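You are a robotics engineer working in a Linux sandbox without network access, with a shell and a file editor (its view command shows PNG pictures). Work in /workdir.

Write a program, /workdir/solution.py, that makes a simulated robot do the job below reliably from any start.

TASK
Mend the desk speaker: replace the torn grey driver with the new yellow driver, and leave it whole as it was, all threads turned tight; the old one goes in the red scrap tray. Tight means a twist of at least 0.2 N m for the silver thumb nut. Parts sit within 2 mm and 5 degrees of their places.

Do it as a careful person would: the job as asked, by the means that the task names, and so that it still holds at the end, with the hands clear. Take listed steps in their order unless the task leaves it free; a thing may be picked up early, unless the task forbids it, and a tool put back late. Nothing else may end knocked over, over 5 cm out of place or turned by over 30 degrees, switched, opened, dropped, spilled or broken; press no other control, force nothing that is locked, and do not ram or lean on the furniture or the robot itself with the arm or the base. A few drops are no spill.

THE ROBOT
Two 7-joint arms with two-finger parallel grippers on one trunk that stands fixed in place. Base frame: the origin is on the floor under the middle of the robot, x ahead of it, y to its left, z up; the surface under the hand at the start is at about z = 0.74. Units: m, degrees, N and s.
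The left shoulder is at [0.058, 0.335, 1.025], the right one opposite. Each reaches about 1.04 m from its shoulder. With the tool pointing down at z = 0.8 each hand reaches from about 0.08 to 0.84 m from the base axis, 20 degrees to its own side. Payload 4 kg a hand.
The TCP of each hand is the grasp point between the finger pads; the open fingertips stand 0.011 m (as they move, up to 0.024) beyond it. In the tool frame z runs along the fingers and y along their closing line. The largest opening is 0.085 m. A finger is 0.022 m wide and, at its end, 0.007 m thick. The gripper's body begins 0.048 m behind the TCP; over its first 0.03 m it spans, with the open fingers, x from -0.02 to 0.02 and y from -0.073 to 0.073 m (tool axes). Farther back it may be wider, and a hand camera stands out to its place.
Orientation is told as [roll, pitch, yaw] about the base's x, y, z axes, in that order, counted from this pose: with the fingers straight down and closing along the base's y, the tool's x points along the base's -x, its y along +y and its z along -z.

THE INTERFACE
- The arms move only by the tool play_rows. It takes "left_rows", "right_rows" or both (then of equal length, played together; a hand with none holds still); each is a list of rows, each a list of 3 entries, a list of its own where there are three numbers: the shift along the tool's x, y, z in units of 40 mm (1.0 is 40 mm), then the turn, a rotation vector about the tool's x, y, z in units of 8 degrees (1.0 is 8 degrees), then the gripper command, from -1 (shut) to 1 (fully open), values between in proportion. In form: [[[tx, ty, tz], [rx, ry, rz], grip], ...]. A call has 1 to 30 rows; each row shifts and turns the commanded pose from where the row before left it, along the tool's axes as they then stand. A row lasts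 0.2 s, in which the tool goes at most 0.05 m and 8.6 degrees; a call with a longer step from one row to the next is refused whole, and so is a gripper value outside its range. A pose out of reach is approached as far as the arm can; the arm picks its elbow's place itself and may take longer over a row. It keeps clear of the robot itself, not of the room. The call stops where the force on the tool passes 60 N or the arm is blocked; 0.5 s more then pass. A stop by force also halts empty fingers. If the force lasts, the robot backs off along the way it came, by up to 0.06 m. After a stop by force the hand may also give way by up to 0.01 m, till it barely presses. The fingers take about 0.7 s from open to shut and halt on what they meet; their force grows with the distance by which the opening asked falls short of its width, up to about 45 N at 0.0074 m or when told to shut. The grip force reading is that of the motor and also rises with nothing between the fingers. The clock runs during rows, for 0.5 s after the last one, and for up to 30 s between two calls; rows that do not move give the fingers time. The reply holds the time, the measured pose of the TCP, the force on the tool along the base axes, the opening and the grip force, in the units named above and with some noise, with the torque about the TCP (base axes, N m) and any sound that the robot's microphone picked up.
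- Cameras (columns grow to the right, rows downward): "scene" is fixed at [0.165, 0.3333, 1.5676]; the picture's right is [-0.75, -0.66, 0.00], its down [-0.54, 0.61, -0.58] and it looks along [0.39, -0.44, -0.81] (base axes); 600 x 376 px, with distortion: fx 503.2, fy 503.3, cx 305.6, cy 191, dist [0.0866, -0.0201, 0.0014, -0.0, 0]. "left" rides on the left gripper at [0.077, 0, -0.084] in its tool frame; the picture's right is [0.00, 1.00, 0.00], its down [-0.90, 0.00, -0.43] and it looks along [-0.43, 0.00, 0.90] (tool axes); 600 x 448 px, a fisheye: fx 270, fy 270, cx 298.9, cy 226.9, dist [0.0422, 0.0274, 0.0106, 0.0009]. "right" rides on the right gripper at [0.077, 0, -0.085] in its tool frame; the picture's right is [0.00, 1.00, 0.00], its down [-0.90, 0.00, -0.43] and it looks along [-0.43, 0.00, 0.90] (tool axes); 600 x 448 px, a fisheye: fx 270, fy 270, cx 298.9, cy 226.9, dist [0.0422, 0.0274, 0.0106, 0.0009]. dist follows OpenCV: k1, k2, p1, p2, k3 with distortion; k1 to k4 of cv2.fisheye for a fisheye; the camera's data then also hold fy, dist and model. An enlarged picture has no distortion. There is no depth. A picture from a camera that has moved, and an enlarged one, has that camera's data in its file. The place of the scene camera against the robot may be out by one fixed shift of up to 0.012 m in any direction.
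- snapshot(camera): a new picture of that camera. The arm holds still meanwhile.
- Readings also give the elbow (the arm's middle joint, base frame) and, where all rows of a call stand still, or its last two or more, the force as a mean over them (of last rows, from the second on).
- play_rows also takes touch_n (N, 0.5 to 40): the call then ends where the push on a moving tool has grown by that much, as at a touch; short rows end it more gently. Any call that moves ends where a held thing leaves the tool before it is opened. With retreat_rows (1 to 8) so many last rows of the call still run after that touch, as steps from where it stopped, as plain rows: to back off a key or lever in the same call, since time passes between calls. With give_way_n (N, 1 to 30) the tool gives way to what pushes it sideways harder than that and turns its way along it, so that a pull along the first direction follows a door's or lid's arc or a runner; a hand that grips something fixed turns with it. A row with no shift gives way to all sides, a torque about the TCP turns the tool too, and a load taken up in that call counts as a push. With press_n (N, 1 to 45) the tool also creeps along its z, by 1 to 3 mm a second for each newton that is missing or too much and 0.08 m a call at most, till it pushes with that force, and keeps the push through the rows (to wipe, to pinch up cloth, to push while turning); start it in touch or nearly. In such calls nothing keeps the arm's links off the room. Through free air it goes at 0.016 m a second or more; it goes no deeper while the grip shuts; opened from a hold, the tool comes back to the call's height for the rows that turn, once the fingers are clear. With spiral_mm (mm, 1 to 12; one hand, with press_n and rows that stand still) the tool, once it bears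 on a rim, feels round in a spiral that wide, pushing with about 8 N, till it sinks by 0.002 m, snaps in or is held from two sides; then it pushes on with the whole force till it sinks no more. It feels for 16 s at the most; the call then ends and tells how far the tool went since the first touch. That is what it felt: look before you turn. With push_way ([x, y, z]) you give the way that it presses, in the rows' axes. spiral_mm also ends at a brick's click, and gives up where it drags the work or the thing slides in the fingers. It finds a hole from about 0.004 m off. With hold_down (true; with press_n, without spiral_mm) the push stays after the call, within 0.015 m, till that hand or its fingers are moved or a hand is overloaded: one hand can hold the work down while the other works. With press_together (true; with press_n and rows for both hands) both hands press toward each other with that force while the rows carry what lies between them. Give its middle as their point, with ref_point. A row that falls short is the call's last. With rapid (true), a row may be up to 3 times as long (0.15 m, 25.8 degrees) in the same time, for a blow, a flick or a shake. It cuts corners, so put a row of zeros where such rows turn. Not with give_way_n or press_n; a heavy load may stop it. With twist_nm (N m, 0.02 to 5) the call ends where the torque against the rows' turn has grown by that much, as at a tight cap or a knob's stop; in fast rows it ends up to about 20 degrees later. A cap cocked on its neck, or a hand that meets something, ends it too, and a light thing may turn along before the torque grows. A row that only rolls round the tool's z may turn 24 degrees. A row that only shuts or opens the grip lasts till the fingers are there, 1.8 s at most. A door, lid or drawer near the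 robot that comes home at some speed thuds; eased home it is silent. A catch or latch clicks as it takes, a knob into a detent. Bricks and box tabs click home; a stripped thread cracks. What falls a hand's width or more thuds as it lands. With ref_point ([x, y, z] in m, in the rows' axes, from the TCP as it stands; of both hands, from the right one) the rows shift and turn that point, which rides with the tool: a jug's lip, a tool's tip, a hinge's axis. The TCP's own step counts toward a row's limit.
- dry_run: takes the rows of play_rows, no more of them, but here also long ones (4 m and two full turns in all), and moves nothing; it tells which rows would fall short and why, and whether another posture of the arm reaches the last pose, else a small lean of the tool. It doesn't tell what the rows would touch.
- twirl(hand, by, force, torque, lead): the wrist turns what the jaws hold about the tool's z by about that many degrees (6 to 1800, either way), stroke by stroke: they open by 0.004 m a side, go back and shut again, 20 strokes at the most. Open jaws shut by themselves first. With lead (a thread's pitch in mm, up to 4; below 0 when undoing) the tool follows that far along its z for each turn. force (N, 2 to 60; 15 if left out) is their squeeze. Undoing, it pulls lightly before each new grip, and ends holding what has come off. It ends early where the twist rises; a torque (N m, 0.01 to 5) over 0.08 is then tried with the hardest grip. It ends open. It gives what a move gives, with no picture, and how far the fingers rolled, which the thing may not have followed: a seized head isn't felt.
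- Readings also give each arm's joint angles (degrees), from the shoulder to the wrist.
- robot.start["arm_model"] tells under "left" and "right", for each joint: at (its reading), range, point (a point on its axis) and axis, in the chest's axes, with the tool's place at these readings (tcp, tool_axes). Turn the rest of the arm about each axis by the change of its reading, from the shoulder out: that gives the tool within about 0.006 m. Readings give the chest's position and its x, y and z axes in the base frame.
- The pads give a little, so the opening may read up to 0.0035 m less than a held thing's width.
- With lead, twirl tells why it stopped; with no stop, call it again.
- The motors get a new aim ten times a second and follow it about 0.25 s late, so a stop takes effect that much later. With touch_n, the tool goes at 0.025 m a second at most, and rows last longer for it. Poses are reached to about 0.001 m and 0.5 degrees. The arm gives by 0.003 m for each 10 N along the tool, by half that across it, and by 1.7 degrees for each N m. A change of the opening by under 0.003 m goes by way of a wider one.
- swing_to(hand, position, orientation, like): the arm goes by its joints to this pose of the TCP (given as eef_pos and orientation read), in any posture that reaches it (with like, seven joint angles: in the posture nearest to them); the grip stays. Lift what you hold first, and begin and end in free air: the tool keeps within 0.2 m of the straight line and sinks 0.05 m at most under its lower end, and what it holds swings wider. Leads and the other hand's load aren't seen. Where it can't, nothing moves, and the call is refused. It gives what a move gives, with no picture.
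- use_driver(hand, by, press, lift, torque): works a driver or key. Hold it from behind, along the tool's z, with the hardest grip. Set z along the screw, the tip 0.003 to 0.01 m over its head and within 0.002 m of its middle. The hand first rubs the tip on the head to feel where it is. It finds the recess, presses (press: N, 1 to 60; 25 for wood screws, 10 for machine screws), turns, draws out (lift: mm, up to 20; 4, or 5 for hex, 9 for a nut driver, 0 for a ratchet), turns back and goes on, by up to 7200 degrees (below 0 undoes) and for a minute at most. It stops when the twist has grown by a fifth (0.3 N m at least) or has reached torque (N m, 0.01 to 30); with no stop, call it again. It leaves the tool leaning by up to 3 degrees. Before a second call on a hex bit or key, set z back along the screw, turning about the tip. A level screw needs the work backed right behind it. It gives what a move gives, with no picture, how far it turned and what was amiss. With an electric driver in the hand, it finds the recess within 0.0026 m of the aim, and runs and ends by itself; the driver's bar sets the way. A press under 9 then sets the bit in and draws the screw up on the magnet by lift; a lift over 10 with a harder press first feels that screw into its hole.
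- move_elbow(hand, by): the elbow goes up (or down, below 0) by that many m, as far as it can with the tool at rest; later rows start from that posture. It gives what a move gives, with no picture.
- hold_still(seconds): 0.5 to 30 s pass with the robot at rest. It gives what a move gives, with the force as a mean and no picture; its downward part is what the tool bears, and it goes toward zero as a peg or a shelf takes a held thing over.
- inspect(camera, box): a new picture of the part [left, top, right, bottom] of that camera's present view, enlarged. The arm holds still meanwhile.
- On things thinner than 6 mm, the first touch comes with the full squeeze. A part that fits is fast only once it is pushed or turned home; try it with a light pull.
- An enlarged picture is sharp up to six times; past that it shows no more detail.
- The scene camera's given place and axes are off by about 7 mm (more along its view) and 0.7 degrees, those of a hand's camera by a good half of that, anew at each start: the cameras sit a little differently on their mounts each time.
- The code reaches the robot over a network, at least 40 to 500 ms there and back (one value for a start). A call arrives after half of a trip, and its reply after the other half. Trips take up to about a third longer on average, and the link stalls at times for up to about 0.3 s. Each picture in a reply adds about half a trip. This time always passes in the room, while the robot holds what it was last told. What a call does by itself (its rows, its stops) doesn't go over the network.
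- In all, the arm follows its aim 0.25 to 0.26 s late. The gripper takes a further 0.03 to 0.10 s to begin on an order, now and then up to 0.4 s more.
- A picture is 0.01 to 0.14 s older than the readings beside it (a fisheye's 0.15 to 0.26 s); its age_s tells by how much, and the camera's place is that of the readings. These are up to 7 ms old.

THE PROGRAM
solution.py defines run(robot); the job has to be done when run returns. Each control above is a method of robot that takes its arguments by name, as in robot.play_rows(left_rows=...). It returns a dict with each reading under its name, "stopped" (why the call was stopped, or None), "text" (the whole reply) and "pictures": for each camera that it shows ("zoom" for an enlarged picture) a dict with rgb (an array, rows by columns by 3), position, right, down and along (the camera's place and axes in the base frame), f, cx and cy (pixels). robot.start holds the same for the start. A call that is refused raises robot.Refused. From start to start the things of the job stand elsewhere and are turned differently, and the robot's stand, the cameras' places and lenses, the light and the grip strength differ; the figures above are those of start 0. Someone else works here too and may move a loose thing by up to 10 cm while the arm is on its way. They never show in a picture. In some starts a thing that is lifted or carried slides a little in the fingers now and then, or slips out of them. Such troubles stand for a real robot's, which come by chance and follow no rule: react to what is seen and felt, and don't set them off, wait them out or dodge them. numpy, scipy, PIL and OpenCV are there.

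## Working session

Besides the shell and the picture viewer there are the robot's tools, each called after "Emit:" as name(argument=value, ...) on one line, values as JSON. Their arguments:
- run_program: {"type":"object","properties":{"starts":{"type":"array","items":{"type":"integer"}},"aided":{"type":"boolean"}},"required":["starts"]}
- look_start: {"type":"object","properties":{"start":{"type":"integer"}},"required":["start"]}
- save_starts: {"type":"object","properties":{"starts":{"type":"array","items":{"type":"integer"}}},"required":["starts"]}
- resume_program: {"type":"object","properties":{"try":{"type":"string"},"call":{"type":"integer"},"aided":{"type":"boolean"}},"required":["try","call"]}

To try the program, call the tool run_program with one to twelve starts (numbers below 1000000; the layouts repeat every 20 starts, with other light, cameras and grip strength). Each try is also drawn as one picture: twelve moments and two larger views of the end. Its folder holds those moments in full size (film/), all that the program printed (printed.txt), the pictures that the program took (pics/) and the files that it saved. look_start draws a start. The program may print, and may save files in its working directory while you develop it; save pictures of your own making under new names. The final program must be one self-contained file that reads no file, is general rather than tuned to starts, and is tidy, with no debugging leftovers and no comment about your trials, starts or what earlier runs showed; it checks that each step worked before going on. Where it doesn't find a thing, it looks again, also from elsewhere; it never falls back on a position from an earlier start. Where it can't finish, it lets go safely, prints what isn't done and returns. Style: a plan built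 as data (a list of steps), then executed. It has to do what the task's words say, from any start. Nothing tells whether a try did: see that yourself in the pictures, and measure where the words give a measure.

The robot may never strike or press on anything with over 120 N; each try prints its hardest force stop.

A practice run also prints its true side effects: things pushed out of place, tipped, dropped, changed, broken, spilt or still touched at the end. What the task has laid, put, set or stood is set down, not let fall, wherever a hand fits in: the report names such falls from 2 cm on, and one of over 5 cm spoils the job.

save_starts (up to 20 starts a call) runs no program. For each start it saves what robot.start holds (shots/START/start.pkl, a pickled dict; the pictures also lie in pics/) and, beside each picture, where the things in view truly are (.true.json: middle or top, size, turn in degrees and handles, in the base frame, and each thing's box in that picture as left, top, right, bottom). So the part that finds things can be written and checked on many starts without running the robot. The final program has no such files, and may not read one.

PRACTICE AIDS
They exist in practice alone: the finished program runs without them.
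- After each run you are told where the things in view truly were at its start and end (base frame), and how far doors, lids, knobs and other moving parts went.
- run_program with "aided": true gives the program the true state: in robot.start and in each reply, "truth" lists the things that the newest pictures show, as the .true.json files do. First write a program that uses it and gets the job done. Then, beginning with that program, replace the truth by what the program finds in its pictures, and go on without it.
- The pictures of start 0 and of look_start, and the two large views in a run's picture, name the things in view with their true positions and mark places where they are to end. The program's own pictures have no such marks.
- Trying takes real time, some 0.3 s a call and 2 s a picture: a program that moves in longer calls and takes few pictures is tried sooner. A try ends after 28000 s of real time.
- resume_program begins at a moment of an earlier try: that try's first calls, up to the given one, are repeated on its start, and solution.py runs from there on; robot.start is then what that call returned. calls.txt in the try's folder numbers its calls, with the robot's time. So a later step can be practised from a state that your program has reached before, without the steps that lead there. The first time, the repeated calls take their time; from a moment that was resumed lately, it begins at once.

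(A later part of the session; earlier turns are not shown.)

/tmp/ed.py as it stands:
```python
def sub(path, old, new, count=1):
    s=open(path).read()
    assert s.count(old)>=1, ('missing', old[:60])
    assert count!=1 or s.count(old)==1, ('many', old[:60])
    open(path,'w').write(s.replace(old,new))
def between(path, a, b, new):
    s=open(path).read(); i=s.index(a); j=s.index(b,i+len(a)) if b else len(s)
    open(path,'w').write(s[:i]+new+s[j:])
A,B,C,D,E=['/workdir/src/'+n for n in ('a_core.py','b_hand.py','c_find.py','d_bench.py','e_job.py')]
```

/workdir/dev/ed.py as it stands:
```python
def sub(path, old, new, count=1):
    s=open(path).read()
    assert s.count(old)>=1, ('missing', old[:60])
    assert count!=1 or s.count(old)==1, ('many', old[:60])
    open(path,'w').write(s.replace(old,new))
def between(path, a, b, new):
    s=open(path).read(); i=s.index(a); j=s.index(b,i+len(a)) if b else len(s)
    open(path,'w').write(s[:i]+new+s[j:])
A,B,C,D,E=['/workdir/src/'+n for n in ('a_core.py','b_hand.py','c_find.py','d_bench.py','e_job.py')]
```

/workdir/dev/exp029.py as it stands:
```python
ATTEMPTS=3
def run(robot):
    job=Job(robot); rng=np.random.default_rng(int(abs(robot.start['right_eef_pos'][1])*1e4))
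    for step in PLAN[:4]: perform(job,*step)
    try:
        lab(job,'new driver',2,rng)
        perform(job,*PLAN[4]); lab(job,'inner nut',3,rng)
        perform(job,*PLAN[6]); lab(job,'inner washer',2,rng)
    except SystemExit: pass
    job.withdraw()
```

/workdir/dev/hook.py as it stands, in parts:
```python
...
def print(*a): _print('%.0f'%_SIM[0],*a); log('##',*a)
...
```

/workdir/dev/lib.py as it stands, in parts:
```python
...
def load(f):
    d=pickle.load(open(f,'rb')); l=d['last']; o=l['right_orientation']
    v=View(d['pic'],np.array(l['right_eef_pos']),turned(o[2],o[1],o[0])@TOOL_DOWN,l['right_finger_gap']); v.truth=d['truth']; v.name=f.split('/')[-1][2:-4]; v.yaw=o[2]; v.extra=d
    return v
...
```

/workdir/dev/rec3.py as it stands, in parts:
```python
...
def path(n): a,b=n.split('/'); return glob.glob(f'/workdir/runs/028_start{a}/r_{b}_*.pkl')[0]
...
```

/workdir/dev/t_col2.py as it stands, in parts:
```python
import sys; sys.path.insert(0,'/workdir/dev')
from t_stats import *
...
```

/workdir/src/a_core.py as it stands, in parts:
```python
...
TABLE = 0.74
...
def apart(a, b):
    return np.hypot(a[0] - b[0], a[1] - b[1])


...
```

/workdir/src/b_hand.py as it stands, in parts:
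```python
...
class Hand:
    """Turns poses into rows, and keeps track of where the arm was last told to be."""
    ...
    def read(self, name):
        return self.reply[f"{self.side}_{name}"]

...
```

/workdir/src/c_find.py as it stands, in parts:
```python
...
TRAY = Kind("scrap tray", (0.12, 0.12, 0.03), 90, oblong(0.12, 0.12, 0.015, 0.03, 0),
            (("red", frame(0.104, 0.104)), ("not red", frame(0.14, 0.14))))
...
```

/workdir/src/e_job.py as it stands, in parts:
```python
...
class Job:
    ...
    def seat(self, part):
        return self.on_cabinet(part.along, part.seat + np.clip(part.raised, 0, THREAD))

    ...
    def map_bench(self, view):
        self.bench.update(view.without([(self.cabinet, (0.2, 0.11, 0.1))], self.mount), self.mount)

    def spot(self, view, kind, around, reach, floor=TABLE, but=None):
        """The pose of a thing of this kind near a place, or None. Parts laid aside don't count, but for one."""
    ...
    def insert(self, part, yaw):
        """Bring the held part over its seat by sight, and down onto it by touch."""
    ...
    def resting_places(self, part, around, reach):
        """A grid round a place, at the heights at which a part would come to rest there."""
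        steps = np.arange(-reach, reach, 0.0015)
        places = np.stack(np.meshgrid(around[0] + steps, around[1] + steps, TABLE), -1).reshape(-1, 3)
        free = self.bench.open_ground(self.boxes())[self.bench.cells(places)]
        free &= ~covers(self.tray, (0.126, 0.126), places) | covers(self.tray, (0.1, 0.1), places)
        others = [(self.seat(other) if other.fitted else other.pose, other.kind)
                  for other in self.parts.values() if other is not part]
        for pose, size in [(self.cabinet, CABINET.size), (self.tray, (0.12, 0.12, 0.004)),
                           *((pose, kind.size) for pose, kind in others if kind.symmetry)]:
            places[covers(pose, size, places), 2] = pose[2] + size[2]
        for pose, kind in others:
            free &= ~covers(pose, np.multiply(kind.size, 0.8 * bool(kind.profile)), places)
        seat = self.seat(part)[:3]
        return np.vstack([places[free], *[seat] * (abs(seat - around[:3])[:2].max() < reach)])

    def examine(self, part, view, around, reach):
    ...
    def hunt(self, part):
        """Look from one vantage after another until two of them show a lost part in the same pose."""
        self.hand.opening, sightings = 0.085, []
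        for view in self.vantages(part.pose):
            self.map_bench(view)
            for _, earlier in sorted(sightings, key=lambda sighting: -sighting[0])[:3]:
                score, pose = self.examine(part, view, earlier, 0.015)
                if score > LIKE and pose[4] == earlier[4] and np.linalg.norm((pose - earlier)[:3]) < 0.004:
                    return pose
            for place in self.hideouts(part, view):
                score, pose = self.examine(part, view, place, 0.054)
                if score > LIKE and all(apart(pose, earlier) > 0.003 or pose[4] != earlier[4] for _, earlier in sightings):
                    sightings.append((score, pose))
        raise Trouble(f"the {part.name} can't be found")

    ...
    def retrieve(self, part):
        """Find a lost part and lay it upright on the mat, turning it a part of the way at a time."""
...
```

Emit:
run_program(starts=[0,5,17], aided=true)

```text
start 0: the program crashed; ended at 43 s after 25 calls; force stops 0; side effects: none; picture: runs/029_start0/film.png
truly, at the start (base frame, m): wooden speaker cabinet middle [0.513, -0.054, 0.796], turned -93.0 degrees; new yellow driver middle [0.542, -0.27, 0.758], turned -107.0 degrees; black clamp plate middle [0.514, -0.03, 0.82], turned -93.0 degrees; silver grille middle [0.514, -0.03, 0.826], turned -93.0 degrees; red rubber washer middle [0.516, 0.017, 0.835], turned -93.0 degrees; red rubber washer middle [0.511, -0.077, 0.835], turned -93.0 degrees; silver thumb nut middle [0.516, 0.017, 0.847], turned -93.0 degrees; silver thumb nut middle [0.511, -0.077, 0.847], turned -93.0 degrees; torn grey driver middle [0.514, -0.03, 0.8], turned -93.0 degrees; scrap top [0.61, 0.205, 0.744], turned -90.0 degrees; red scrap tray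 middle [0.61, 0.205, 0.755], turned -90.0 degrees; desk speaker leaflet middle [0.716, -0.103, 0.873], turned -89.0 degrees; red silicone pad middle [0.425, 0.405, 0.744], turned 0.0 degrees; press plate middle [0.595, 0.415, 0.757], turned -90.0 degrees; yellow buffer middle [0.442, 0.55, 0.746], turned -90.0 degrees; black thumb nut middle [0.382, 0.539, 0.747], turned -90.0 degrees
truly, at the end (base frame, m): wooden speaker cabinet middle [0.513, -0.054, 0.796], turned -93.0 degrees; new yellow driver middle [0.519, -0.251, 0.758], turned -172.0 degrees; black clamp plate middle [0.514, -0.03, 0.82], turned -93.0 degrees; silver grille middle [0.514, -0.03, 0.826], turned -93.0 degrees; red rubber washer middle [0.516, 0.017, 0.835], turned -93.0 degrees; red rubber washer middle [0.511, -0.077, 0.835], turned -93.0 degrees; silver thumb nut middle [0.516, 0.017, 0.847], turned -93.0 degrees; silver thumb nut middle [0.511, -0.077, 0.847], turned -93.0 degrees; torn grey driver middle [0.514, -0.03, 0.8], turned -93.0 degrees; scrap top [0.61, 0.205, 0.744], turned -90.0 degrees; desk speaker leaflet middle [0.716, -0.103, 0.873], turned -89.0 degrees; red silicone pad middle [0.425, 0.405, 0.744], turned 0.0 degrees; black thumb nut middle [0.382, 0.539, 0.747], turned -90.0 degrees; yellow buffer middle [0.442, 0.55, 0.746], turned -90.0 degrees; black thumb nut middle [0.382, 0.601, 0.747], turned -90.0 degrees; yellow buffer middle [0.442, 0.605, 0.746], turned -90.0 degrees
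35 dropped new driver: the new driver has left the fingers
Traceback (most recent call last):
  File "solution.py", line 1436, in run
    lab(job,'new driver',2,rng)
    ~~~^^^^^^^^^^^^^^^^^^^^^^^^
  File "solution.py", line 1421, in lab
    t=_SIM[0]; ok=perform(job,dropped,name)
                  ~~~~~~~^^^^^^^^^^^^^^^^^^
  File "solution.py", line 1395, in perform
    _STEP[0]=describe(*step); log('==',_STEP[0],'sim %.0f real %.0f'%(_SIM[0],_time.time()-_T0)); ok=_perform(job,*step)
                                                                                                     ~~~~~~~~^^^^^^^^^^^
  File "solution.py", line 1305, in perform
    job.recover()
    ~~~~~~~~~~~^^
  File "solution.py", line 1255, in recover
    self.retrieve(part)
    ~~~~~~~~~~~~~^^^^^^
  File "solution.py", line 978, in retrieve
    pose = self.hunt(part)
  File "solution.py", line 1428, in _hunt2
    n=_N[0]; p=_hunt(s,part); t=true_of(_NAMES[part.kind.name],p)
               ~~~~~^^^^^^^^
  File "solution.py", line 938, in hunt
    score, pose = self.examine(part, view, place, 0.054)
                  ~~~~~~~~~~~~^^^^^^^^^^^^^^^^^^^^^^^^^^
  File "solution.py", line 919, in examine
    places = self.resting_places(part, around, reach)
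  File "solution.py", line 915, in resting_places
    return np.vstack([places[free], *[seat] * (abs(seat - around[:3])[:2].max() < reach)])
                                     ~~~~~~~^~~~~~~~~~~~~~~~~~~~~~~~~~~~~~~~~~~~~~~~~~~~
TypeError: can't multiply sequence by non-int of type 'numpy.bool'

start 5: the program crashed; ended at 46 s after 25 calls; force stops 0; side effects: none; picture: runs/029_start5/film.png
truly, at the start (base frame, m): wooden speaker cabinet middle [0.386, -0.219, 0.796], turned -65.0 degrees; new yellow driver middle [0.512, -0.338, 0.758], turned -90.0 degrees; black clamp plate middle [0.375, -0.197, 0.82], turned -65.0 degrees; silver grille middle [0.375, -0.197, 0.826], turned -65.0 degrees; red rubber washer middle [0.355, -0.155, 0.835], turned -65.0 degrees; red rubber washer middle [0.396, -0.24, 0.835], turned -65.0 degrees; silver thumb nut middle [0.355, -0.155, 0.847], turned -65.0 degrees; silver thumb nut middle [0.396, -0.24, 0.847], turned -65.0 degrees; torn grey driver middle [0.375, -0.197, 0.8], turned -65.0 degrees; scrap top [0.428, 0.063, 0.744], turned 55.0 degrees; desk speaker leaflet middle [0.668, -0.147, 0.873], turned -88.0 degrees; red scrap tray middle [0.428, 0.063, 0.755], turned 55.0 degrees
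truly, at the end (base frame, m): wooden speaker cabinet middle [0.386, -0.219, 0.796], turned -65.0 degrees; new yellow driver middle [0.527, -0.101, 0.758], turned 31.0 degrees; black clamp plate middle [0.375, -0.197, 0.82], turned -65.0 degrees; silver grille middle [0.375, -0.197, 0.826], turned -65.0 degrees; red rubber washer middle [0.355, -0.155, 0.835], turned -65.0 degrees; red rubber washer middle [0.396, -0.24, 0.835], turned -65.0 degrees; silver thumb nut middle [0.355, -0.155, 0.847], turned -65.0 degrees; silver thumb nut middle [0.396, -0.24, 0.847], turned -65.0 degrees; torn grey driver middle [0.375, -0.197, 0.8], turned -65.0 degrees; scrap top [0.428, 0.063, 0.744], turned 55.0 degrees; desk speaker leaflet middle [0.668, -0.147, 0.873], turned -88.0 degrees; red silicone pad middle [0.325, 0.355, 0.744], turned 0.0 degrees; black thumb nut middle [0.282, 0.489, 0.747], turned -90.0 degrees; yellow buffer middle [0.342, 0.5, 0.746], turned -90.0 degrees; black thumb nut middle [0.282, 0.551, 0.747], turned -90.0 degrees; yellow buffer middle [0.342, 0.555, 0.746], turned -90.0 degrees
38 dropped new driver: the new driver has left the fingers
Traceback (most recent call last):
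  File "solution.py", line 1436, in run
    lab(job,'new driver',2,rng)
    ~~~^^^^^^^^^^^^^^^^^^^^^^^^
  File "solution.py", line 1421, in lab
    t=_SIM[0]; ok=perform(job,dropped,name)
                  ~~~~~~~^^^^^^^^^^^^^^^^^^
  File "solution.py", line 1395, in perform
    _STEP[0]=describe(*step); log('==',_STEP[0],'sim %.0f real %.0f'%(_SIM[0],_time.time()-_T0)); ok=_perform(job,*step)
                                                                                                     ~~~~~~~~^^^^^^^^^^^
  File "solution.py", line 1305, in perform
    job.recover()
    ~~~~~~~~~~~^^
  File "solution.py", line 1255, in recover
    self.retrieve(part)
    ~~~~~~~~~~~~~^^^^^^
  File "solution.py", line 978, in retrieve
    pose = self.hunt(part)
  File "solution.py", line 1428, in _hunt2
    n=_N[0]; p=_hunt(s,part); t=true_of(_NAMES[part.kind.name],p)
               ~~~~~^^^^^^^^
  File "solution.py", line 938, in hunt
    score, pose = self.examine(part, view, place, 0.054)
                  ~~~~~~~~~~~~^^^^^^^^^^^^^^^^^^^^^^^^^^
  File "solution.py", line 919, in examine
    places = self.resting_places(part, around, reach)
  File "solution.py", line 915, in resting_places
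    return np.vstack([places[free], *[seat] * (abs(seat - around[:3])[:2].max() < reach)])
                                     ~~~~~~~^~~~~~~~~~~~~~~~~~~~~~~~~~~~~~~~~~~~~~~~~~~~
TypeError: can't multiply sequence by non-int of type 'numpy.bool'

start 17: the program crashed; ended at 57 s after 26 calls; force stops 0; side effects: none; picture: runs/029_start17/film.png
truly, at the start (base frame, m): wooden speaker cabinet middle [0.493, -0.196, 0.796], turned -128.0 degrees; new yellow driver middle [0.52, -0.348, 0.758], turned -110.0 degrees; black clamp plate middle [0.508, -0.177, 0.82], turned -128.0 degrees; silver grille middle [0.508, -0.177, 0.826], turned -128.0 degrees; red rubber washer middle [0.537, -0.141, 0.835], turned -128.0 degrees; red rubber washer middle [0.478, -0.214, 0.835], turned -128.0 degrees; silver thumb nut middle [0.537, -0.141, 0.847], turned -128.0 degrees; silver thumb nut middle [0.478, -0.214, 0.847], turned -128.0 degrees; torn grey driver middle [0.508, -0.177, 0.8], turned -128.0 degrees; scrap top [0.517, 0.079, 0.744], turned -58.0 degrees; desk speaker leaflet middle [0.732, 0.004, 0.873], turned -90.0 degrees; red scrap tray middle [0.517, 0.079, 0.755], turned -58.0 degrees; press plate middle [0.545, 0.365, 0.757], turned -90.0 degrees
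truly, at the end (base frame, m): wooden speaker cabinet middle [0.493, -0.196, 0.796], turned -128.0 degrees; new yellow driver middle [0.469, 0.042, 0.758], turned -18.0 degrees; black clamp plate middle [0.508, -0.177, 0.82], turned -128.0 degrees; silver grille middle [0.508, -0.177, 0.826], turned -128.0 degrees; red rubber washer middle [0.537, -0.141, 0.835], turned -128.0 degrees; red rubber washer middle [0.478, -0.214, 0.835], turned -128.0 degrees; silver thumb nut middle [0.537, -0.141, 0.847], turned -128.0 degrees; silver thumb nut middle [0.478, -0.214, 0.847], turned -128.0 degrees; torn grey driver middle [0.508, -0.177, 0.8], turned -128.0 degrees; scrap top [0.547, 0.096, 0.744], turned -55.0 degrees; red scrap tray middle [0.547, 0.096, 0.755], turned -55.0 degrees; desk speaker leaflet middle [0.732, 0.004, 0.873], turned -90.0 degrees; black thumb nut middle [0.332, 0.489, 0.747], turned -90.0 degrees; red silicone pad middle [0.375, 0.355, 0.744], turned 0.0 degrees; yellow buffer middle [0.392, 0.5, 0.746], turned -90.0 degrees; black thumb nut middle [0.332, 0.551, 0.747], turned -90.0 degrees
49 dropped new driver: the new driver has left the fingers
Traceback (most recent call last):
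  File "solution.py", line 1436, in run
    lab(job,'new driver',2,rng)
    ~~~^^^^^^^^^^^^^^^^^^^^^^^^
  File "solution.py", line 1421, in lab
    t=_SIM[0]; ok=perform(job,dropped,name)
                  ~~~~~~~^^^^^^^^^^^^^^^^^^
  File "solution.py", line 1395, in perform
    _STEP[0]=describe(*step); log('==',_STEP[0],'sim %.0f real %.0f'%(_SIM[0],_time.time()-_T0)); ok=_perform(job,*step)
                                                                                                     ~~~~~~~~^^^^^^^^^^^
  File "solution.py", line 1305, in perform
    job.recover()
    ~~~~~~~~~~~^^
  File "solution.py", line 1255, in recover
    self.retrieve(part)
    ~~~~~~~~~~~~~^^^^^^
  File "solution.py", line 978, in retrieve
    pose = self.hunt(part)
  File "solution.py", line 1428, in _hunt2
    n=_N[0]; p=_hunt(s,part); t=true_of(_NAMES[part.kind.name],p)
               ~~~~~^^^^^^^^
  File "solution.py", line 938, in hunt
    score, pose = self.examine(part, view, place, 0.054)
                  ~~~~~~~~~~~~^^^^^^^^^^^^^^^^^^^^^^^^^^
  File "solution.py", line 919, in examine
    places = self.resting_places(part, around, reach)
  File "solution.py", line 915, in resting_places
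    return np.vstack([places[free], *[seat] * (abs(seat - around[:3])[:2].max() < reach)])
                                     ~~~~~~~^~~~~~~~~~~~~~~~~~~~~~~~~~~~~~~~~~~~~~~~~~~~
TypeError: can't multiply sequence by non-int of type 'numpy.bool'
```

```bash
cd /workdir; cat > /tmp/e5.py <<'E'
import sys; sys.path.insert(0,'/workdir/dev')
from ed import *
sub(E,'''        seat = self.seat(part)[:3]
        return np.vstack([places[free], *[seat] * (abs(seat - around[:3])[:2].max() < reach)])
''','''        seat = self.seat(part)[:3]
        return np.vstack([places[free], seat]) if apart(seat, around) < reach else places[free]
''')
sub(E,'''            self.map_bench(view)
            for _, earlier in''','''            self.map_bench(view)
            tray = self.spot(view, TRAY, self.tray, 0.15)
            self.tray = self.tray if tray is None else tray
            for _, earlier in''')
E
python3 /tmp/e5.py; cat > dev/smoke.py <<'E'
# runs the recovery code against a stand-in robot with recorded pictures, to catch plain errors
from lib import *
exec(compile(open('/workdir/src/e_job.py').read(),'e_job','exec'))
R='/workdir/runs/028_start17/'
S=pickle.load(open(sorted(glob.glob(R+'s_*.pkl'))[3],'rb'))
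wide=load(glob.glob(R+'z_028_*')[0]); zoom=load(glob.glob(R+'z_030_*')[0])
class Fake:
    class Refused(Exception): pass
    start=wide.extra['last']
job=Job(Fake()); job.mount,job.cabinet,job.tray=S['mount'],S['cabinet'],S['tray']; job.bench.mat,job.bench.bare,job.bench.ever_bare=S['bench']
def view(s,box=None):
    if box is not None: print('box',box)
    return copy(wide if box is None else zoom)
def play(s,rows,trust=0,**o):
    s.reply=dict(s.reply); s.reply['right_eef_pos']=s.aim; s.reply['right_finger_gap']=max(s.opening,0.055); return 'touch' if o.get('touch_n')==3 else None
Hand.view,Hand.play=view,play
p=job.parts[sys.argv[1]]; p.lost=True; p.fitted=False; p.pose=np.array([.374,-.196,TABLE,0,0,0])
t=time.time()
try: print(job.hunt(p)); job.retrieve(p) if len(sys.argv)>2 else 0
except Trouble as e: print(e)
print(time.time()-t)
E
cd dev; python3 smoke.py 'new driver' r | uniq | tail -5; python3 smoke.py 'grille' | tail -2;  cd ..; ./build.sh dev/hook.py dev/lab.py dev/exp029.py
```

```text
box [238, 100, 428, 279]
box [173, 19, 375, 234]
box [287, 206, 370, 289]
the new driver doesn't come upright
62.806199073791504
1442 solution.pyTraceback (most recent call last):
  File "/workdir/dev/smoke.py", line 19, in <module>
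    try: print(job.hunt(p)); job.retrieve(p) if len(sys.argv)>2 else 0
               ~~~~~~~~^^^
  File "e_job", line 332, in hunt
  File "e_job", line 311, in examine
  File "e_job", line 305, in resting_places
  File "/workdir/src/a_core.py", line 52, in covers
    local = abs((places[..., :2] - pose[:2]) @ turned(pose[5])[:2, :2])
                                   ~~~~^^^^
TypeError: 'NoneType' object is not subscriptable
```

```bash
cd /workdir/dev; sed -i "s/^p=job.parts/job.parts['new driver'].pose=np.array([.52,-.348,TABLE,0,0,0]); p=job.parts/" smoke.py; python3 smoke.py 'grille' | tail -2;  python3 smoke.py 'inner washer' | tail -2
```

```text
the grille can't be found
78.65275859832764
the inner washer can't be found
9.68443751335144
```

Emit:
run_program(starts=[0,5,17], aided=true)

```text
start 0: the program ran to its end; ended at 418 s after 275 calls; force stops 0; side effects: sp driver on the floor; picture: runs/030_start0/film.png
truly, at the start (base frame, m): wooden speaker cabinet middle [0.513, -0.054, 0.796], turned -93.0 degrees; new yellow driver middle [0.542, -0.27, 0.758], turned -107.0 degrees; black clamp plate middle [0.514, -0.03, 0.82], turned -93.0 degrees; silver grille middle [0.514, -0.03, 0.826], turned -93.0 degrees; red rubber washer middle [0.516, 0.017, 0.835], turned -93.0 degrees; red rubber washer middle [0.511, -0.077, 0.835], turned -93.0 degrees; silver thumb nut middle [0.516, 0.017, 0.847], turned -93.0 degrees; silver thumb nut middle [0.511, -0.077, 0.847], turned -93.0 degrees; torn grey driver middle [0.514, -0.03, 0.8], turned -93.0 degrees; scrap top [0.61, 0.205, 0.744], turned -90.0 degrees; red scrap tray middle [0.61, 0.205, 0.755], turned -90.0 degrees; desk speaker leaflet middle [0.716, -0.103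, 0.873], turned -89.0 degrees; red silicone pad middle [0.425, 0.405, 0.744], turned 0.0 degrees; press plate middle [0.595, 0.415, 0.757], turned -90.0 degrees; yellow buffer middle [0.442, 0.55, 0.746], turned -90.0 degrees; black thumb nut middle [0.382, 0.539, 0.747], turned -90.0 degrees
truly, at the end (base frame, m): wooden speaker cabinet middle [0.512, -0.054, 0.796], turned -93.0 degrees; new yellow driver middle [-0.156, -0.386, 0.018], turned -77.0 degrees; black clamp plate middle [0.514, -0.03, 0.82], turned -93.0 degrees; silver grille middle [0.514, -0.03, 0.826], turned -93.0 degrees; red rubber washer middle [0.516, 0.017, 0.835], turned -93.0 degrees; red rubber washer middle [0.511, -0.077, 0.835], turned -93.0 degrees; silver thumb nut middle [0.516, 0.017, 0.847], turned -93.0 degrees; silver thumb nut middle [0.511, -0.077, 0.847], turned -93.0 degrees; torn grey driver middle [0.514, -0.03, 0.8], turned -93.0 degrees; scrap top [0.61, 0.205, 0.744], turned -90.0 degrees; desk speaker leaflet middle [0.716, -0.103, 0.873], turned -89.0 degrees; red silicone pad middle [0.425, 0.405, 0.744], turned 0.0 degrees; black thumb nut middle [0.382, 0.539, 0.747], turned -90.0 degrees; yellow buffer middle [0.442, 0.55, 0.746], turned -90.0 degrees; black thumb nut middle [0.382, 0.601, 0.747], turned -90.0 degrees; yellow buffer middle [0.442, 0.605, 0.746], turned -90.0 degrees
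35 dropped new driver: the new driver has left the fingers
67 dropped new driver: stopped in row 1 (right hand): the arm was blocked (upper arm on something outside); the commanded pose is now the measured one
265 LAB new driver ok 246s ['-180/180 z30', '-180/151 z30', '-180/180 z30', '-68/69 z28', '-68/69 z28', '0/0 z0'] [0.511 0.11 ] ([0.51, 0.111, 0.758], 0)
282 dropped new driver: the new driver has left the fingers
372 dropped new driver: the new driver can't be found
414 dropped new driver: the fingers haven't closed on the new driver
416 LAB new driver FAILED 151s ['-68/180 z119'] [ 0.394 -0.212] ([-0.156, -0.386, 0.018], 180)

start 5: the program ran to its end; ended at 374 s after 226 calls; force stops 0; side effects: none; picture: runs/030_start5/film.png
truly, at the start (base frame, m): wooden speaker cabinet middle [0.386, -0.219, 0.796], turned -65.0 degrees; new yellow driver middle [0.512, -0.338, 0.758], turned -90.0 degrees; black clamp plate middle [0.375, -0.197, 0.82], turned -65.0 degrees; silver grille middle [0.375, -0.197, 0.826], turned -65.0 degrees; red rubber washer middle [0.355, -0.155, 0.835], turned -65.0 degrees; red rubber washer middle [0.396, -0.24, 0.835], turned -65.0 degrees; silver thumb nut middle [0.355, -0.155, 0.847], turned -65.0 degrees; silver thumb nut middle [0.396, -0.24, 0.847], turned -65.0 degrees; torn grey driver middle [0.375, -0.197, 0.8], turned -65.0 degrees; scrap top [0.428, 0.063, 0.744], turned 55.0 degrees; desk speaker leaflet middle [0.668, -0.147, 0.873], turned -88.0 degrees; red scrap tray middle [0.428, 0.063, 0.755], turned 55.0 degrees
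truly, at the end (base frame, m): wooden speaker cabinet middle [0.384, -0.221, 0.796], turned -60.0 degrees; new yellow driver middle [0.522, -0.218, 0.758], turned -166.0 degrees; black clamp plate middle [0.372, -0.2, 0.82], turned -60.0 degrees; silver grille middle [0.372, -0.2, 0.827], turned -60.0 degrees; red rubber washer middle [0.349, -0.16, 0.835], turned -60.0 degrees; red rubber washer middle [0.396, -0.241, 0.836], turned -22.0 degrees; silver thumb nut middle [0.349, -0.159, 0.847], turned -60.0 degrees; silver thumb nut middle [0.513, -0.202, 0.783], turned -151.0 degrees; torn grey driver middle [0.372, -0.2, 0.8], turned -60.0 degrees; scrap top [0.428, 0.063, 0.744], turned 55.0 degrees; desk speaker leaflet middle [0.668, -0.147, 0.873], turned -88.0 degrees; red silicone pad middle [0.325, 0.355, 0.744], turned 0.0 degrees; black thumb nut middle [0.282, 0.489, 0.747], turned -90.0 degrees; yellow buffer middle [0.342, 0.5, 0.746], turned -90.0 degrees; black thumb nut middle [0.282, 0.551, 0.747], turned -90.0 degrees; yellow buffer middle [0.342, 0.555, 0.746], turned -90.0 degrees
30 dropped new driver: the fingers haven't closed on the new driver
37 LAB new driver ok 16s [] [ 0.512 -0.337] ([0.438, -0.393, 0.758], 0)
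40 dropped new driver: the new driver isn't where it was seen
92 LAB new driver ok 56s ['0/0 z0'] [ 0.521 -0.22 ] ([0.523, -0.218, 0.758], 0)
239 dropped inner nut: the inner nut has left the fingers
305 dropped inner nut: the fingers met something over the inner nut
370 dropped inner nut: the fingers met something over the inner nut
372 LAB inner nut FAILED 148s ['-180/180 z5', '-180/180 z5'] [ 0.493 -0.21 ] ([0.513, -0.202, 0.783], 180)

start 17: the program ran to its end; ended at 639 s after 312 calls; force stops 0; side effects: none; picture: runs/030_start17/film.png
truly, at the start (base frame, m): wooden speaker cabinet middle [0.493, -0.196, 0.796], turned -128.0 degrees; new yellow driver middle [0.52, -0.348, 0.758], turned -110.0 degrees; black clamp plate middle [0.508, -0.177, 0.82], turned -128.0 degrees; silver grille middle [0.508, -0.177, 0.826], turned -128.0 degrees; red rubber washer middle [0.537, -0.141, 0.835], turned -128.0 degrees; red rubber washer middle [0.478, -0.214, 0.835], turned -128.0 degrees; silver thumb nut middle [0.537, -0.141, 0.847], turned -128.0 degrees; silver thumb nut middle [0.478, -0.214, 0.847], turned -128.0 degrees; torn grey driver middle [0.508, -0.177, 0.8], turned -128.0 degrees; scrap top [0.517, 0.079, 0.744], turned -58.0 degrees; desk speaker leaflet middle [0.732, 0.004, 0.873], turned -90.0 degrees; red scrap tray middle [0.517, 0.079, 0.755], turned -58.0 degrees; press plate middle [0.545, 0.365, 0.757], turned -90.0 degrees
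truly, at the end (base frame, m): wooden speaker cabinet middle [0.492, -0.194, 0.796], turned -128.0 degrees; new yellow driver middle [0.549, -0.04, 0.758], turned -86.0 degrees; black clamp plate middle [0.507, -0.176, 0.82], turned -127.0 degrees; silver grille middle [0.507, -0.176, 0.827], turned -127.0 degrees; red rubber washer middle [0.536, -0.138, 0.835], turned -128.0 degrees; red rubber washer middle [0.479, -0.213, 0.836], turned -118.0 degrees; silver thumb nut middle [0.536, -0.138, 0.847], turned -128.0 degrees; silver thumb nut middle [0.426, -0.166, 0.747], turned -97.0 degrees; torn grey driver middle [0.507, -0.175, 0.8], turned -128.0 degrees; scrap top [0.517, 0.079, 0.744], turned -58.0 degrees; black thumb nut middle [0.332, 0.489, 0.747], turned -90.0 degrees; red silicone pad middle [0.375, 0.355, 0.744], turned 0.0 degrees; yellow buffer middle [0.392, 0.5, 0.746], turned -90.0 degrees; black thumb nut middle [0.332, 0.551, 0.747], turned -90.0 degrees; yellow buffer middle [0.392, 0.555, 0.746], turned -90.0 degrees; red scrap tray middle [0.517, 0.079, 0.755], turned -58.0 degrees
49 dropped new driver: the new driver has left the fingers
167 LAB new driver ok 137s ['-180/180 z30', '-68/69 z28', '0/0 z0'] [ 0.561 -0.04 ] ([0.561, -0.039, 0.758], 0)
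186 dropped new driver: the new driver has left the fingers
342 LAB new driver ok 175s ['-180/180 z30', '-68/69 z28', '-68/69 z28', '0/0 z0'] [ 0.55 -0.04] ([0.549, -0.04, 0.758], 0)
486 dropped inner nut: the inner nut has left the fingers
529 LAB inner nut ok 62s ['0/0 z0'] [ 0.399 -0.31 ] ([0.399, -0.31, 0.747], 0)
546 dropped inner nut: the inner nut has left the fingers
590 dropped inner nut: the fingers met something over the inner nut
634 dropped inner nut: the fingers met something over the inner nut
636 LAB inner nut FAILED 108s ['-180/180 z5', '-180/180 z5'] [ 0.358 -0.077] ([0.426, -0.166, 0.747], 180)
```

```bash
cd /workdir/runs; grep -a -v -E 'view |search|  fit|RECOG|strays' 030_start0/log.txt | sed -n '/left the fingers/,/LAB/p' | cut -c1-200 | head -64
```

```text
## dropped new driver: the new driver has left the fingers
 21 free_hand    36.1 [ 0.4637 -0.1926  0.9225] y-251 e [0. 0. 0.] [-0. -0.  0.] F [0.8, 0.4, 0.1] T 0.04 g 0.013 0.1 j7 -36.2 el -0.1524  
 22 travel       40.0 [ 0.4703 -0.0537  1.041 ] y-151 e [0.3 0.4 1. ] [-0.2 -0.1  0.1] F [0.3, -0.2, 0.6] T 0.0 g 0.013 0.1 j7 -5.1 el -0.2328  
 24 travel       42.4 [ 0.4703 -0.192   1.0414] y-166 e [0.3 0.6 1.4] [-0.2 -0.   0.2] F [0.6, 0.9, 0.4] T -0.01 g 0.0849 0.2 j7 -3.2 el -0.2917  
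 33 travel       53.4 [ 0.5001 -0.3442  1.0412] y-331 e [ 0.1 -1.6  1.2] [-0.3 -0.1 -0.1] F [-0.2, -0.4, -0.2] T -0.01 g 0.0849 0.1 j7 -117.4 el -0.1745  
      FOUND [   0.4732   -0.2799    0.77      0.     -180.        0.    ] ([0.473, -0.279, 0.758], 180) calls 12
 36 travel       56.2 [ 0.4669 -0.2886  0.8966] y-300 e [-1.8 -0.9  0.6] [ 0.   0.  -0.2] F [0.5, 1.1, -0.2] T -0.01 g 0.0471 0.0 j7 -88.5 el -0.1488  
 37 take_falle   61.5 [ 0.4682 -0.287   0.7843] y-300 e [ 0.   1.  -1.2] [-0.3  0.1  0. ] F [-0.1, 0.4, 0.7] T -0.02 g 0.0471 0.1 j7 -26.2 el -0.2795  
 38 lift         63.1 [ 0.4684 -0.2872  0.7847] y-300 e [ 0.2  0.5 -0.5] [-0.2  0.  -0. ] F [0.5, 0.3, -0.1] T 0.0 g 0.0401 44.1 j7 -26.3 el -0.2795  
 39 travel       66.8 [ 0.469  -0.2812  0.787 ] y-299 e [  79.  -251.2  -15.5] [ 83.9  15.1 -65. ] F [1.7, 6.7, 2.5] T -0.13 g 0.0401 44.5 j7 -49.1 el -0.4842 STOP  the arm was blocked (upper arm on s
      > hardest press of base, trunk or arm so far: 46 N
## dropped new driver: stopped in row 1 (right hand): the arm was blocked (upper arm on something outside); the commanded pose is now the measured one
 41 travel       75.7 [ 0.4687 -0.0546  1.0359] y-151 e [-1.3 -1.5 -4.1] [-0.4  0.3  0. ] F [0.4, 0.1, -0.8] T 0.05 g 0.0401 43.7 j7 -22.2 el -0.2977  
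      > hardest press of base, trunk or arm so far: 46 N
 43 travel       79.5 [0.3997 0.0194 0.8001] y-160 e [-0.3 -0.6 -2.4] [-0.2  0.  -0.3] F [-0.4, -0.4, -1.3] T 0.01 g 0.0401 44.5 j7 -53.4 el -0.2064  
      > hardest press of base, trunk or arm so far: 46 N
 44 set_down     80.8 [0.4001 0.0194 0.7971] y-160 e [ 0.2 -0.4 22.6] [-0.2  0.  -0.3] F [0.5, 0.3, 0.6] T 0.01 g 0.0401 44.1 j7 -53.5 el -0.2057 STOP  the force on the tool changed by as much as was 
      > hardest press of base, trunk or arm so far: 46 N
 45 let_go       82.3 [0.4009 0.0185 0.8161] y-160 e [ 0.8 -0.9 -1. ] [-0.2 -0.1  0. ] F [0.3, 0.3, 0.3] T 0.01 g 0.0538 0.0 j7 -52.2 el -0.2135  
      > hardest press of base, trunk or arm so far: 46 N
 46 travel       85.0 [0.469  0.0184 1.0422] y-144 e [-1.  -0.8  2.2] [0.2 0.  0.2] F [0.6, 0.5, -0.4] T 0.0 g 0.0844 0.1 j7 -21.4 el -0.2491  
      > hardest press of base, trunk or arm so far: 46 N
 57 travel       97.9 [ 0.501  -0.132   1.0379] y-305 e [ 1.  -1.2 -2.1] [ 0.4 -0.   0.3] F [0.9, 0.5, 0.8] T 0.01 g 0.0844 0.0 j7 -128.6 el -0.1593  
      > hardest press of base, trunk or arm so far: 46 N
      FOUND [   0.4073    0.0207    0.77      0.     -180.        0.    ] ([0.404, 0.021, 0.769], 151) calls 14
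 60 travel      102.0 [0.4081 0.0196 0.8953] y-215 e [ 0.8 -1.1 -0.7] [-0.1  0.1  0.1] F [-0.1, 0.1, 0.6] T -0.03 g 0.0467 0.1 j7 -83.2 el -0.1835  
      > hardest press of base, trunk or arm so far: 46 N
 61 take_falle  107.1 [0.4081 0.0212 0.7886] y-215 e [0.5 0.8 0.7] [-0.2  0.1  0.1] F [-0.6, 0.0, 0.2] T 0.06 g 0.0467 0.0 j7 -83.9 el -0.1419  
      > hardest press of base, trunk or arm so far: 46 N
 62 lift        108.9 [0.4081 0.021  0.7885] y-215 e [0.4 0.4 0.4] [-0.   0.   0.1] F [0.2, 1.6, 0.5] T 0.0 g 0.0383 44.0 j7 -83.9 el -0.1419  
      > hardest press of base, trunk or arm so far: 46 N
 63 travel      112.7 [ 0.3908 -0.0609  0.8028] y-210 e [ 0.8 -0.9  0.3] [-0.  -0.2 -0.2] F [-0.2, 0.1, -1.0] T 0.0 g 0.0383 44.0 j7 -74.3 el -0.1957  
      > hardest press of base, trunk or arm so far: 46 N
 64 set_down    114.8 [ 0.39   -0.0596  0.7885] y-210 e [-0.2  0.7 14. ] [-0.1 -0.2 -0.2] F [0.5, 0.0, 0.9] T -0.01 g 0.0383 43.5 j7 -74.6 el -0.1862 STOP  the force on the tool changed by as much as 
      > hardest press of base, trunk or arm so far: 46 N
 65 let_go      116.3 [ 0.3902 -0.0598  0.8086] y-210 e [ 0.2 -0.2  0.1] [0.3 0.2 0.6] F [-0.9, -0.8, 0.7] T -0.03 g 0.0516 0.1 j7 -73.2 el -0.1986  
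      > hardest press of base, trunk or arm so far: 46 N
 66 travel      119.9 [ 0.4707 -0.0612  1.0381] y-151 e [ 0.7 -1.8 -1.9] [0.1 0.3 0.1] F [0.3, 0.1, 0.6] T 0.02 g 0.0851 0.0 j7 -20.4 el -0.3033  
      > hardest press of base, trunk or arm so far: 46 N
 76 travel      131.7 [ 0.5002 -0.2102  1.0412] y-314 e [ 0.2 -0.8  1.2] [0.2 0.1 0.2] F [-0.5, -0.2, 0.2] T -0.01 g 0.0851 0.0 j7 -127.7 el -0.1834  
      > hardest press of base, trunk or arm so far: 46 N
      FOUND [   0.3881   -0.0594    0.77      0.     -180.        0.    ] ([0.389, -0.059, 0.758], 180) calls 13
 79 travel      135.1 [ 0.3847 -0.0675  0.8942] y-290 e [-0.4  0.3 -1.8] [-0.  -0.1 -0. ] F [-0.5, 0.6, -1.4] T -0.02 g 0.0472 0.0 j7 -123.8 el -0.1356  
      > hardest press of base, trunk or arm so far: 46 N
 80 take_falle  140.1 [ 0.3853 -0.067   0.7858] y-290 e [0.3 0.7 0.3] [-0.3  0.1  0.3] F [-0.8, 0.4, 1.2] T -0.03 g 0.0472 0.0 j7 -23.4 el -0.1966  
      > hardest press of base, trunk or arm so far: 46 N
 81 lift        141.9 [ 0.3853 -0.067   0.7858] y-290 e [0.2 0.5 0.2] [-0.2  0.1  0.1] F [1.1, -1.0, 0.3] T 0.01 g 0.0393 43.4 j7 -23.4 el -0.1966  
      > hardest press of base, trunk or arm so far: 46 N
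 82 travel      148.7 [0.4007 0.0296 0.8018] y-210 e [ 0.7 -0.4 -0.7] [ 0.1  0.1 -0.3] F [-0.4, 0.3, -1.8] T 0.01 g 0.0393 43.8 j7 -138.9 el 0.0107  
      > hardest press of base, trunk or arm so far: 46 N
 83 set_down    151.1 [0.4003 0.0291 0.7844] y-210 e [ 0.1 -0.8  9.9] [0.  0.1 0.2] F [0.8, 0.9, 0.1] T 0.02 g 0.0393 43.6 j7 -140.5 el 0.0192 STOP  the force on the tool changed by as much as was ask
      > hardest press of base, trunk or arm so far: 46 N
 84 let_go      153.0 [0.401  0.0303 0.804 ] y-210 e [ 0.7  1.2 -0.4] [0.1 0.2 0. ] F [0.0, 0.3, 0.6] T -0.05 g 0.0525 0.0 j7 -138.5 el 0.0114  
      > hardest press of base, trunk or arm so far: 46 N
 85 travel      157.5 [0.4682 0.0222 1.0389] y-144 e [-1.8  0.1 -1.1] [-0.2 -0.1 -0. ] F [0.6, -0.1, -0.4] T 0.01 g 0.085 0.0 j7 -18.3 el -0.2372  
      > hardest press of base, trunk or arm so far: 46 N
 96 travel      171.5 [ 0.5012 -0.1279  1.0415] y-305 e [ 1.2 -0.   1.5] [ 0.2 -0.  -0.2] F [-0.5, 0.7, -0.4] T 0.02 g 0.085 0.0 j7 -130.2 el -0.1636  
      > hardest press of base, trunk or arm so far: 46 N
      FOUND [  0.426    0.0176   0.7675   0.     -68.6    138.    ] ([0.416, 0.028, 0.763], 69) calls 14
 99 travel      175.6 [0.4265 0.0171 0.8943] y-207 e [ 0.5 -0.5 -1.7] [-0.1 -0.3 -0.4] F [0.3, -0.1, -0.1] T 0.02 g 0.085 0.2 j7 -78.3 el -0.1933  
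      > hardest press of base, trunk or arm so far: 46 N
100 take_falle  180.9 [0.4259 0.0173 0.7828] y-207 e [-0.3 -0.2  0.5] [-0.2 -0.1  0.1] F [0.5, -0.5, 1.0] T 0.03 g 0.085 0.1 j7 -79.6 el -0.1547  
      > hardest press of base, trunk or arm so far: 46 N
101 lift        182.7 [0.4259 0.0173 0.7833] y-207 e [-0.2 -0.1  0.9] [-0.2 -0.2  0.1] F [0.9, -0.1, 0.1] T 0.0 g 0.0555 45.2 j7 -79.6 el -0.1547  
```

```bash
cd /workdir/runs; grep -a -v -E 'view |search|  fit|strays' 030_start17/log.txt | grep -a -A4 'FOUND' | tail -12 | cut -c1-220; grep -a -h RECOG 030*/log.txt | awk '{ if ($0 ~ /TRUE/) printf "T%s ", $5; else if ($5>0.45) printf "f%s ", $5}'; echo; grep -a -h FOUND 030*/log.txt | cut -c1-150
```

```text
--
      FOUND [   0.4275   -0.1655    0.7452    0.     -180.        0.    ] ([0.426, -0.166, 0.747], 180) calls 23
280 travel      586.6 [ 0.427  -0.1664  0.8973] y-305 e [-0.5 -0.9  1.3] [-0.1  0.1  0. ] F [0.0, 1.3, -0.3] T 0.0 g 0.0393 0.1 j7 -115.7 el -0.1306  
281 take_falle  590.5 [ 0.4279 -0.1665  0.8324] y-305 e [ 0.5 -0.7 67.8] [-0.1 -0.   0. ] F [-0.5, 0.4, 0.3] T -0.03 g 0.0393 0.1 j7 -109.4 el -0.1088 STOP  the force on the tool changed by as much as was asked; the  
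## dropped inner nut: the fingers met something over the inner nut
282 free_hand   591.6 [ 0.4278 -0.1652  0.8323] y-305 e [-0.1  1.3 -0.1] [ 0.1 -0.1 -0. ] F [-0.7, -0.9, 0.3] T 0.02 g 0.0522 0.0 j7 -109.6 el -0.1057  
--
      FOUND [   0.4272   -0.166     0.7452    0.     -180.        0.    ] ([0.426, -0.166, 0.747], 180) calls 23
308 travel      630.6 [ 0.4305 -0.1658  0.8967] y-305 e [3.3 0.2 0.7] [-0.  -0.2 -0.1] F [0.6, -0.8, -0.1] T 0.0 g 0.0395 0.1 j7 -120.3 el -0.1479  
309 take_falle  634.5 [ 0.4287 -0.165   0.8324] y-305 e [ 0.5  1.  67.8] [-0.1 -0.3 -0.1] F [-1.2, 0.8, 1.0] T -0.03 g 0.0395 0.0 j7 -113.5 el -0.126 STOP  the force on the tool changed by as much as was asked; the  
## dropped inner nut: the fingers met something over the inner nut
310 travel      636.5 [ 0.4295 -0.1652  0.9214] y-305 e [ 0.8 -0.2 -0.6] [0.2 0.1 0. ] F [-0.3, 1.0, 0.9] T -0.02 g 0.0395 0.0 j7 -122.0 el -0.1592  
T0.80 f0.49 f0.56 f0.52 T0.84 T0.87 T0.88 f0.50 f0.61 f0.59 T0.85 T0.87 T0.88 f0.53 f0.60 f0.61 T0.81 T0.79 T0.89 f0.50 f0.61 f0.58 T0.79 T0.83 T0.90 f0.50 f0.63 f0.59 T0.73 T0.92 T0.91 T0.90 T0.90 T0.89 f0.57 f0.57 T0.71 f0.49 f0.58 f0.56 f0.52 f0.51 f0.54 f0.55 f0.56 f0.54 f0.60 f0.60 f0.63 f0.53 f0.70 f0.76 f0.63 f0.46 f0.48 f0.48 f0.59 f0.59 f0.61 f0.64 f0.50 f0.56 f0.74 f0.73 f0.46 f0.58 f0.59 f0.46 f0.55 f0.55 f0.53 f0.50 f0.46 f0.49 f0.58 f0.57 f0.46 f0.55 T0.77 f0.72 T0.84 T0.72 T0.71 f0.60 f0.56 T0.65 T0.88 T0.74 T0.88 T0.89 T0.85 f0.55 f0.58 T0.69 T0.80 f0.47 f0.56 f0.52 T0.67 T0.74 T0.72 f0.60 f0.56 T0.78 T0.76 T0.77 f0.61 f0.54 T0.68 T0.75 T0.89 T0.86 T0.76 f0.55 f0.55 f0.59 T0.72 T0.86 T0.89 f0.62 T0.34 T0.52 T0.82 f0.54 T0.43 T0.42 f0.54 T0.49 f0.48 f0.59 T0.48 T0.76 T0.85 f0.55 T0.48 T0.41 f0.53 T0.50 f0.46 f0.59 T0.51 T0.76 f0.46 T0.83 f0.59 f0.54 f0.56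 f0.62 T0.58 f0.52 T0.68 f0.57 f0.58 T0.73 T0.30 f0.58 T0.38 T0.75 f0.49 f0.51 T0.67 T0.37 T0.41 f0.51 T0.38 f0.62 f0.49 T0.72 f0.48 f0.57 T0.43 f0.61 T0.34 f0.57 T0.40 f0.47 T0.75 f0.49 f0.55 T0.59 f0.48 T0.35 T0.43 f0.51 T0.39 f0.62 f0.50 T0.72 f0.49 f0.47 f0.57 T0.41 f0.61 
      FOUND [   0.4732   -0.2799    0.77      0.     -180.        0.    ] ([0.473, -0.279, 0.758], 180) calls 12
      FOUND [   0.4073    0.0207    0.77      0.     -180.        0.    ] ([0.404, 0.021, 0.769], 151) calls 14
      FOUND [   0.3881   -0.0594    0.77      0.     -180.        0.    ] ([0.389, -0.059, 0.758], 180) calls 13
      FOUND [  0.426    0.0176   0.7675   0.     -68.6    138.    ] ([0.416, 0.028, 0.763], 69) calls 14
      FOUND [  0.3882  -0.0506   0.7675   0.     -68.6    144.    ] ([0.377, -0.042, 0.763], 69) calls 13
      FOUND [0.3961 0.0533 0.74   0.     0.     0.    ] ([0.396, 0.055, 0.758], 0) calls 15
      FOUND [  0.5153  -0.055    0.8585   0.     -68.6     78.    ] ([-0.156, -0.386, 0.018], 180) calls 25
      FOUND [   0.4422   -0.0713    0.77      0.     -180.        0.    ] ([0.442, -0.071, 0.758], 180) calls 11
      FOUND [  0.4104  -0.1496   0.7675   0.     -68.6    162.    ] ([0.399, -0.142, 0.763], 69) calls 12
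      FOUND [ 0.4449 -0.0548  0.74    0.      0.      0.    ] ([0.445, -0.055, 0.758], 0) calls 15
      FOUND [   0.3046   -0.231     0.77      0.     -180.        0.    ] ([0.304, -0.229, 0.758], 180) calls 12
      FOUND [  0.4287  -0.139    0.7675   0.     -68.6    114.    ] ([0.424, -0.126, 0.763], 69) calls 13
      FOUND [  0.3475  -0.1824   0.7675   0.     -68.6    132.    ] ([0.34, -0.172, 0.763], 69) calls 11
      FOUND [ 0.4497 -0.0595  0.74    0.      0.      0.    ] ([0.451, -0.059, 0.758], 0) calls 15
      FOUND [0.4305 0.0055 0.74   0.     0.     0.    ] ([0.43, 0.006, 0.747], 0) calls 11
      FOUND [   0.4275   -0.1655    0.7452    0.     -180.        0.    ] ([0.426, -0.166, 0.747], 180) calls 23
      FOUND [   0.4272   -0.166     0.7452    0.     -180.        0.    ] ([0.426, -0.166, 0.747], 180) calls 23
      FOUND [ 0.4395 -0.395   0.74    0.      0.      0.    ] ([0.438, -0.393, 0.758], 0) calls 26
      FOUND [   0.5217   -0.1813    0.7452    0.     -180.        0.    ] ([0.514, -0.202, 0.783], 180) calls 48
      FOUND [   0.5202   -0.1813    0.7452    0.     -180.        0.    ] ([0.513, -0.202, 0.783], 180) calls 48
```

```bash
cd /workdir; cat dev/exp026.py | head -40; head -c 1500 runs/026_start0/printed.txt; ls runs/026_start0 | head; python3 - <<'E'
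import pickle,glob
d=pickle.load(open('/workdir/shots/0/start.pkl','rb')); m=d['arm_model']['right']
for k,v in m.items(): print(k,v)
E
```

```text
def run(robot):
    job=Job(robot); h=job.hand; R=robot
    job.stow_left_hand()
    out=[]; shown=0
    for rel in range(-345,-120,30):
        job.travel(np.array([0.42,-0.15]),LOOKOUT,bearing((0.42,-0.15))+rel)
        for reach in (0.28,0.35,0.42,0.49,0.56,0.63):
            for b in (-25,0,25,50):
                xy=SHOULDER+reach*heading(b)
                for tilt in (-30,50):
                    g=copy(h)
                    rows=[g.row(np.array([*xy,0.9]),attitude(xy,b+rel,0,0)),g.row(np.array([*xy,0.82]),attitude(xy,b+rel,0,tilt)),g.row(np.array([*xy,0.765]),attitude(xy,b+rel,0,tilt))]
                    r=R.dry_run(right_rows=rows)
                    out.append((rel,reach,b,tilt,{k:v for k,v in r.items() if k!='pictures'}))
    pickle.dump(out,open('dry.pkl','wb'))
calls.txt
dry.pkl
film
film.png
log.txt
pics
printed.txt
solution.py
at [-20.48, 29.21, -56.61, 80.21, 24.22, 83.29, 144.53]
range [[-175.0, 175.0], [-126.0, 126.0], [-175.0, 175.0], [2.0, 145.0], [-175.0, 175.0], [-117.0, 117.0], [-175.0, 175.0]]
point [[0.06, -0.33, -0.1284], [0.0581, -0.335, 0.0], [0.1521, -0.3769, 0.1836], [0.2451, -0.4079, 0.3699], [0.4106, -0.283, 0.3482], [0.4962, -0.2218, 0.3359], [0.4962, -0.2216, 0.1685]]
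axis [[0.0, 0.0, 1.0], [0.3499, 0.9368, 0.0], [-0.4572, 0.1707, -0.8728], [-0.4901, 0.7706, 0.4074], [-0.8091, -0.5761, 0.1162], [-0.58, 0.8146, -0.0001], [-0.0005, -0.0003, 1.0]]
slides [False, False, False, False, False, False, False]
tcp [0.4963, -0.2215, 0.0264]
tool_axes [[-1.0, 0.0003, -0.0005], [0.0003, 1.0, 0.0003], [0.0005, 0.0003, -1.0]]
```

```bash
cd /workdir; cat dev/swivel.py | head -50; sed -n '/^ 3[5-9] /p' runs/030_start0/calls.txt | cut -c1-200; python3 - <<'E'
import pickle,glob
for f in sorted(glob.glob('/workdir/runs/030_start0/z_0[2-4]*vant*.pkl')):
    l=pickle.load(open(f,'rb'))['last']; print(f[-18:],l['right_orientation'],l['right_joint angles'],l['right_elbow'])
E
```

```text
import pickle,glob,numpy as np,sys
from scipy.spatial.transform import Rotation as Rot
np.set_printoptions(precision=2,suppress=True,linewidth=170)
L=[(pickle.load(open(f,'rb')),f) for f in glob.glob(sys.argv[1]+'/z_*.pkl')]
L.sort(key=lambda d:d[0]['last']['time'])
S=np.array([0.058,-0.335,1.025])
for d,f in L:
    l=d['last']; p=np.array(l['right_eef_pos']); R=Rot.from_euler('xyz',l['right_orientation'],degrees=True).as_matrix()@np.diag([-1,1,-1.])
    W=p-R[:,2]*0.3095; u=(W-S)/np.linalg.norm(W-S); E=np.array(l['right_elbow'])-S; E-=u*(E@u)
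    side=np.cross([0,0,1],u); side/=np.linalg.norm(side); up=np.cross(u,side)
    a=np.degrees(np.arctan2(p[1]+.335,p[0]-.058))
    print('%-14s'%f.split('/')[-1][2:-4],'yaw-az %5.0f'%((l['right_orientation'][2]-a)%360-360),'d %.2f'%np.linalg.norm(W-S),'swivel %4.0f'%np.degrees(np.arctan2(E@side,E@up)),'r %.2f'%np.linalg.norm(E),np.array(l['right_joint angles']).round(0),'cam',(R.T@(d['pic']['position']-p))*1e3)
z_023_vantages.pkl [0.2, 0.0, -150.6] [33.1, 26.1, -1.4, 73.5, 0.8, 80.4, -5.1] [0.2169, -0.2328, 1.4016]
z_025_vantages.pkl [0.2, 0.0, -165.7] [21.4, 17.6, 3.8, 86.2, -0.9, 76.3, -3.2] [0.1812, -0.2917, 1.4275]
z_034_vantages.pkl [-0.3, 0.0, 28.9] [44.3, 33.0, 77.9, 86.5, -32.1, 86.1, -117.4] [0.2356, -0.1745, 1.3723]
z_042_vantages.pkl [0.2, -0.4, -150.6] [9.3, 32.5, -44.3, 73.1, 22.3, 83.3, -22.2] [0.2817, -0.2977, 1.3834]
z_047_vantages.pkl [-0.2, 0.1, -144.1] [19.6, 38.2, -43.6, 62.2, 25.1, 88.1, -21.4] [0.3071, -0.2491, 1.3586]
```

View /workdir/runs/030_start0/film.png

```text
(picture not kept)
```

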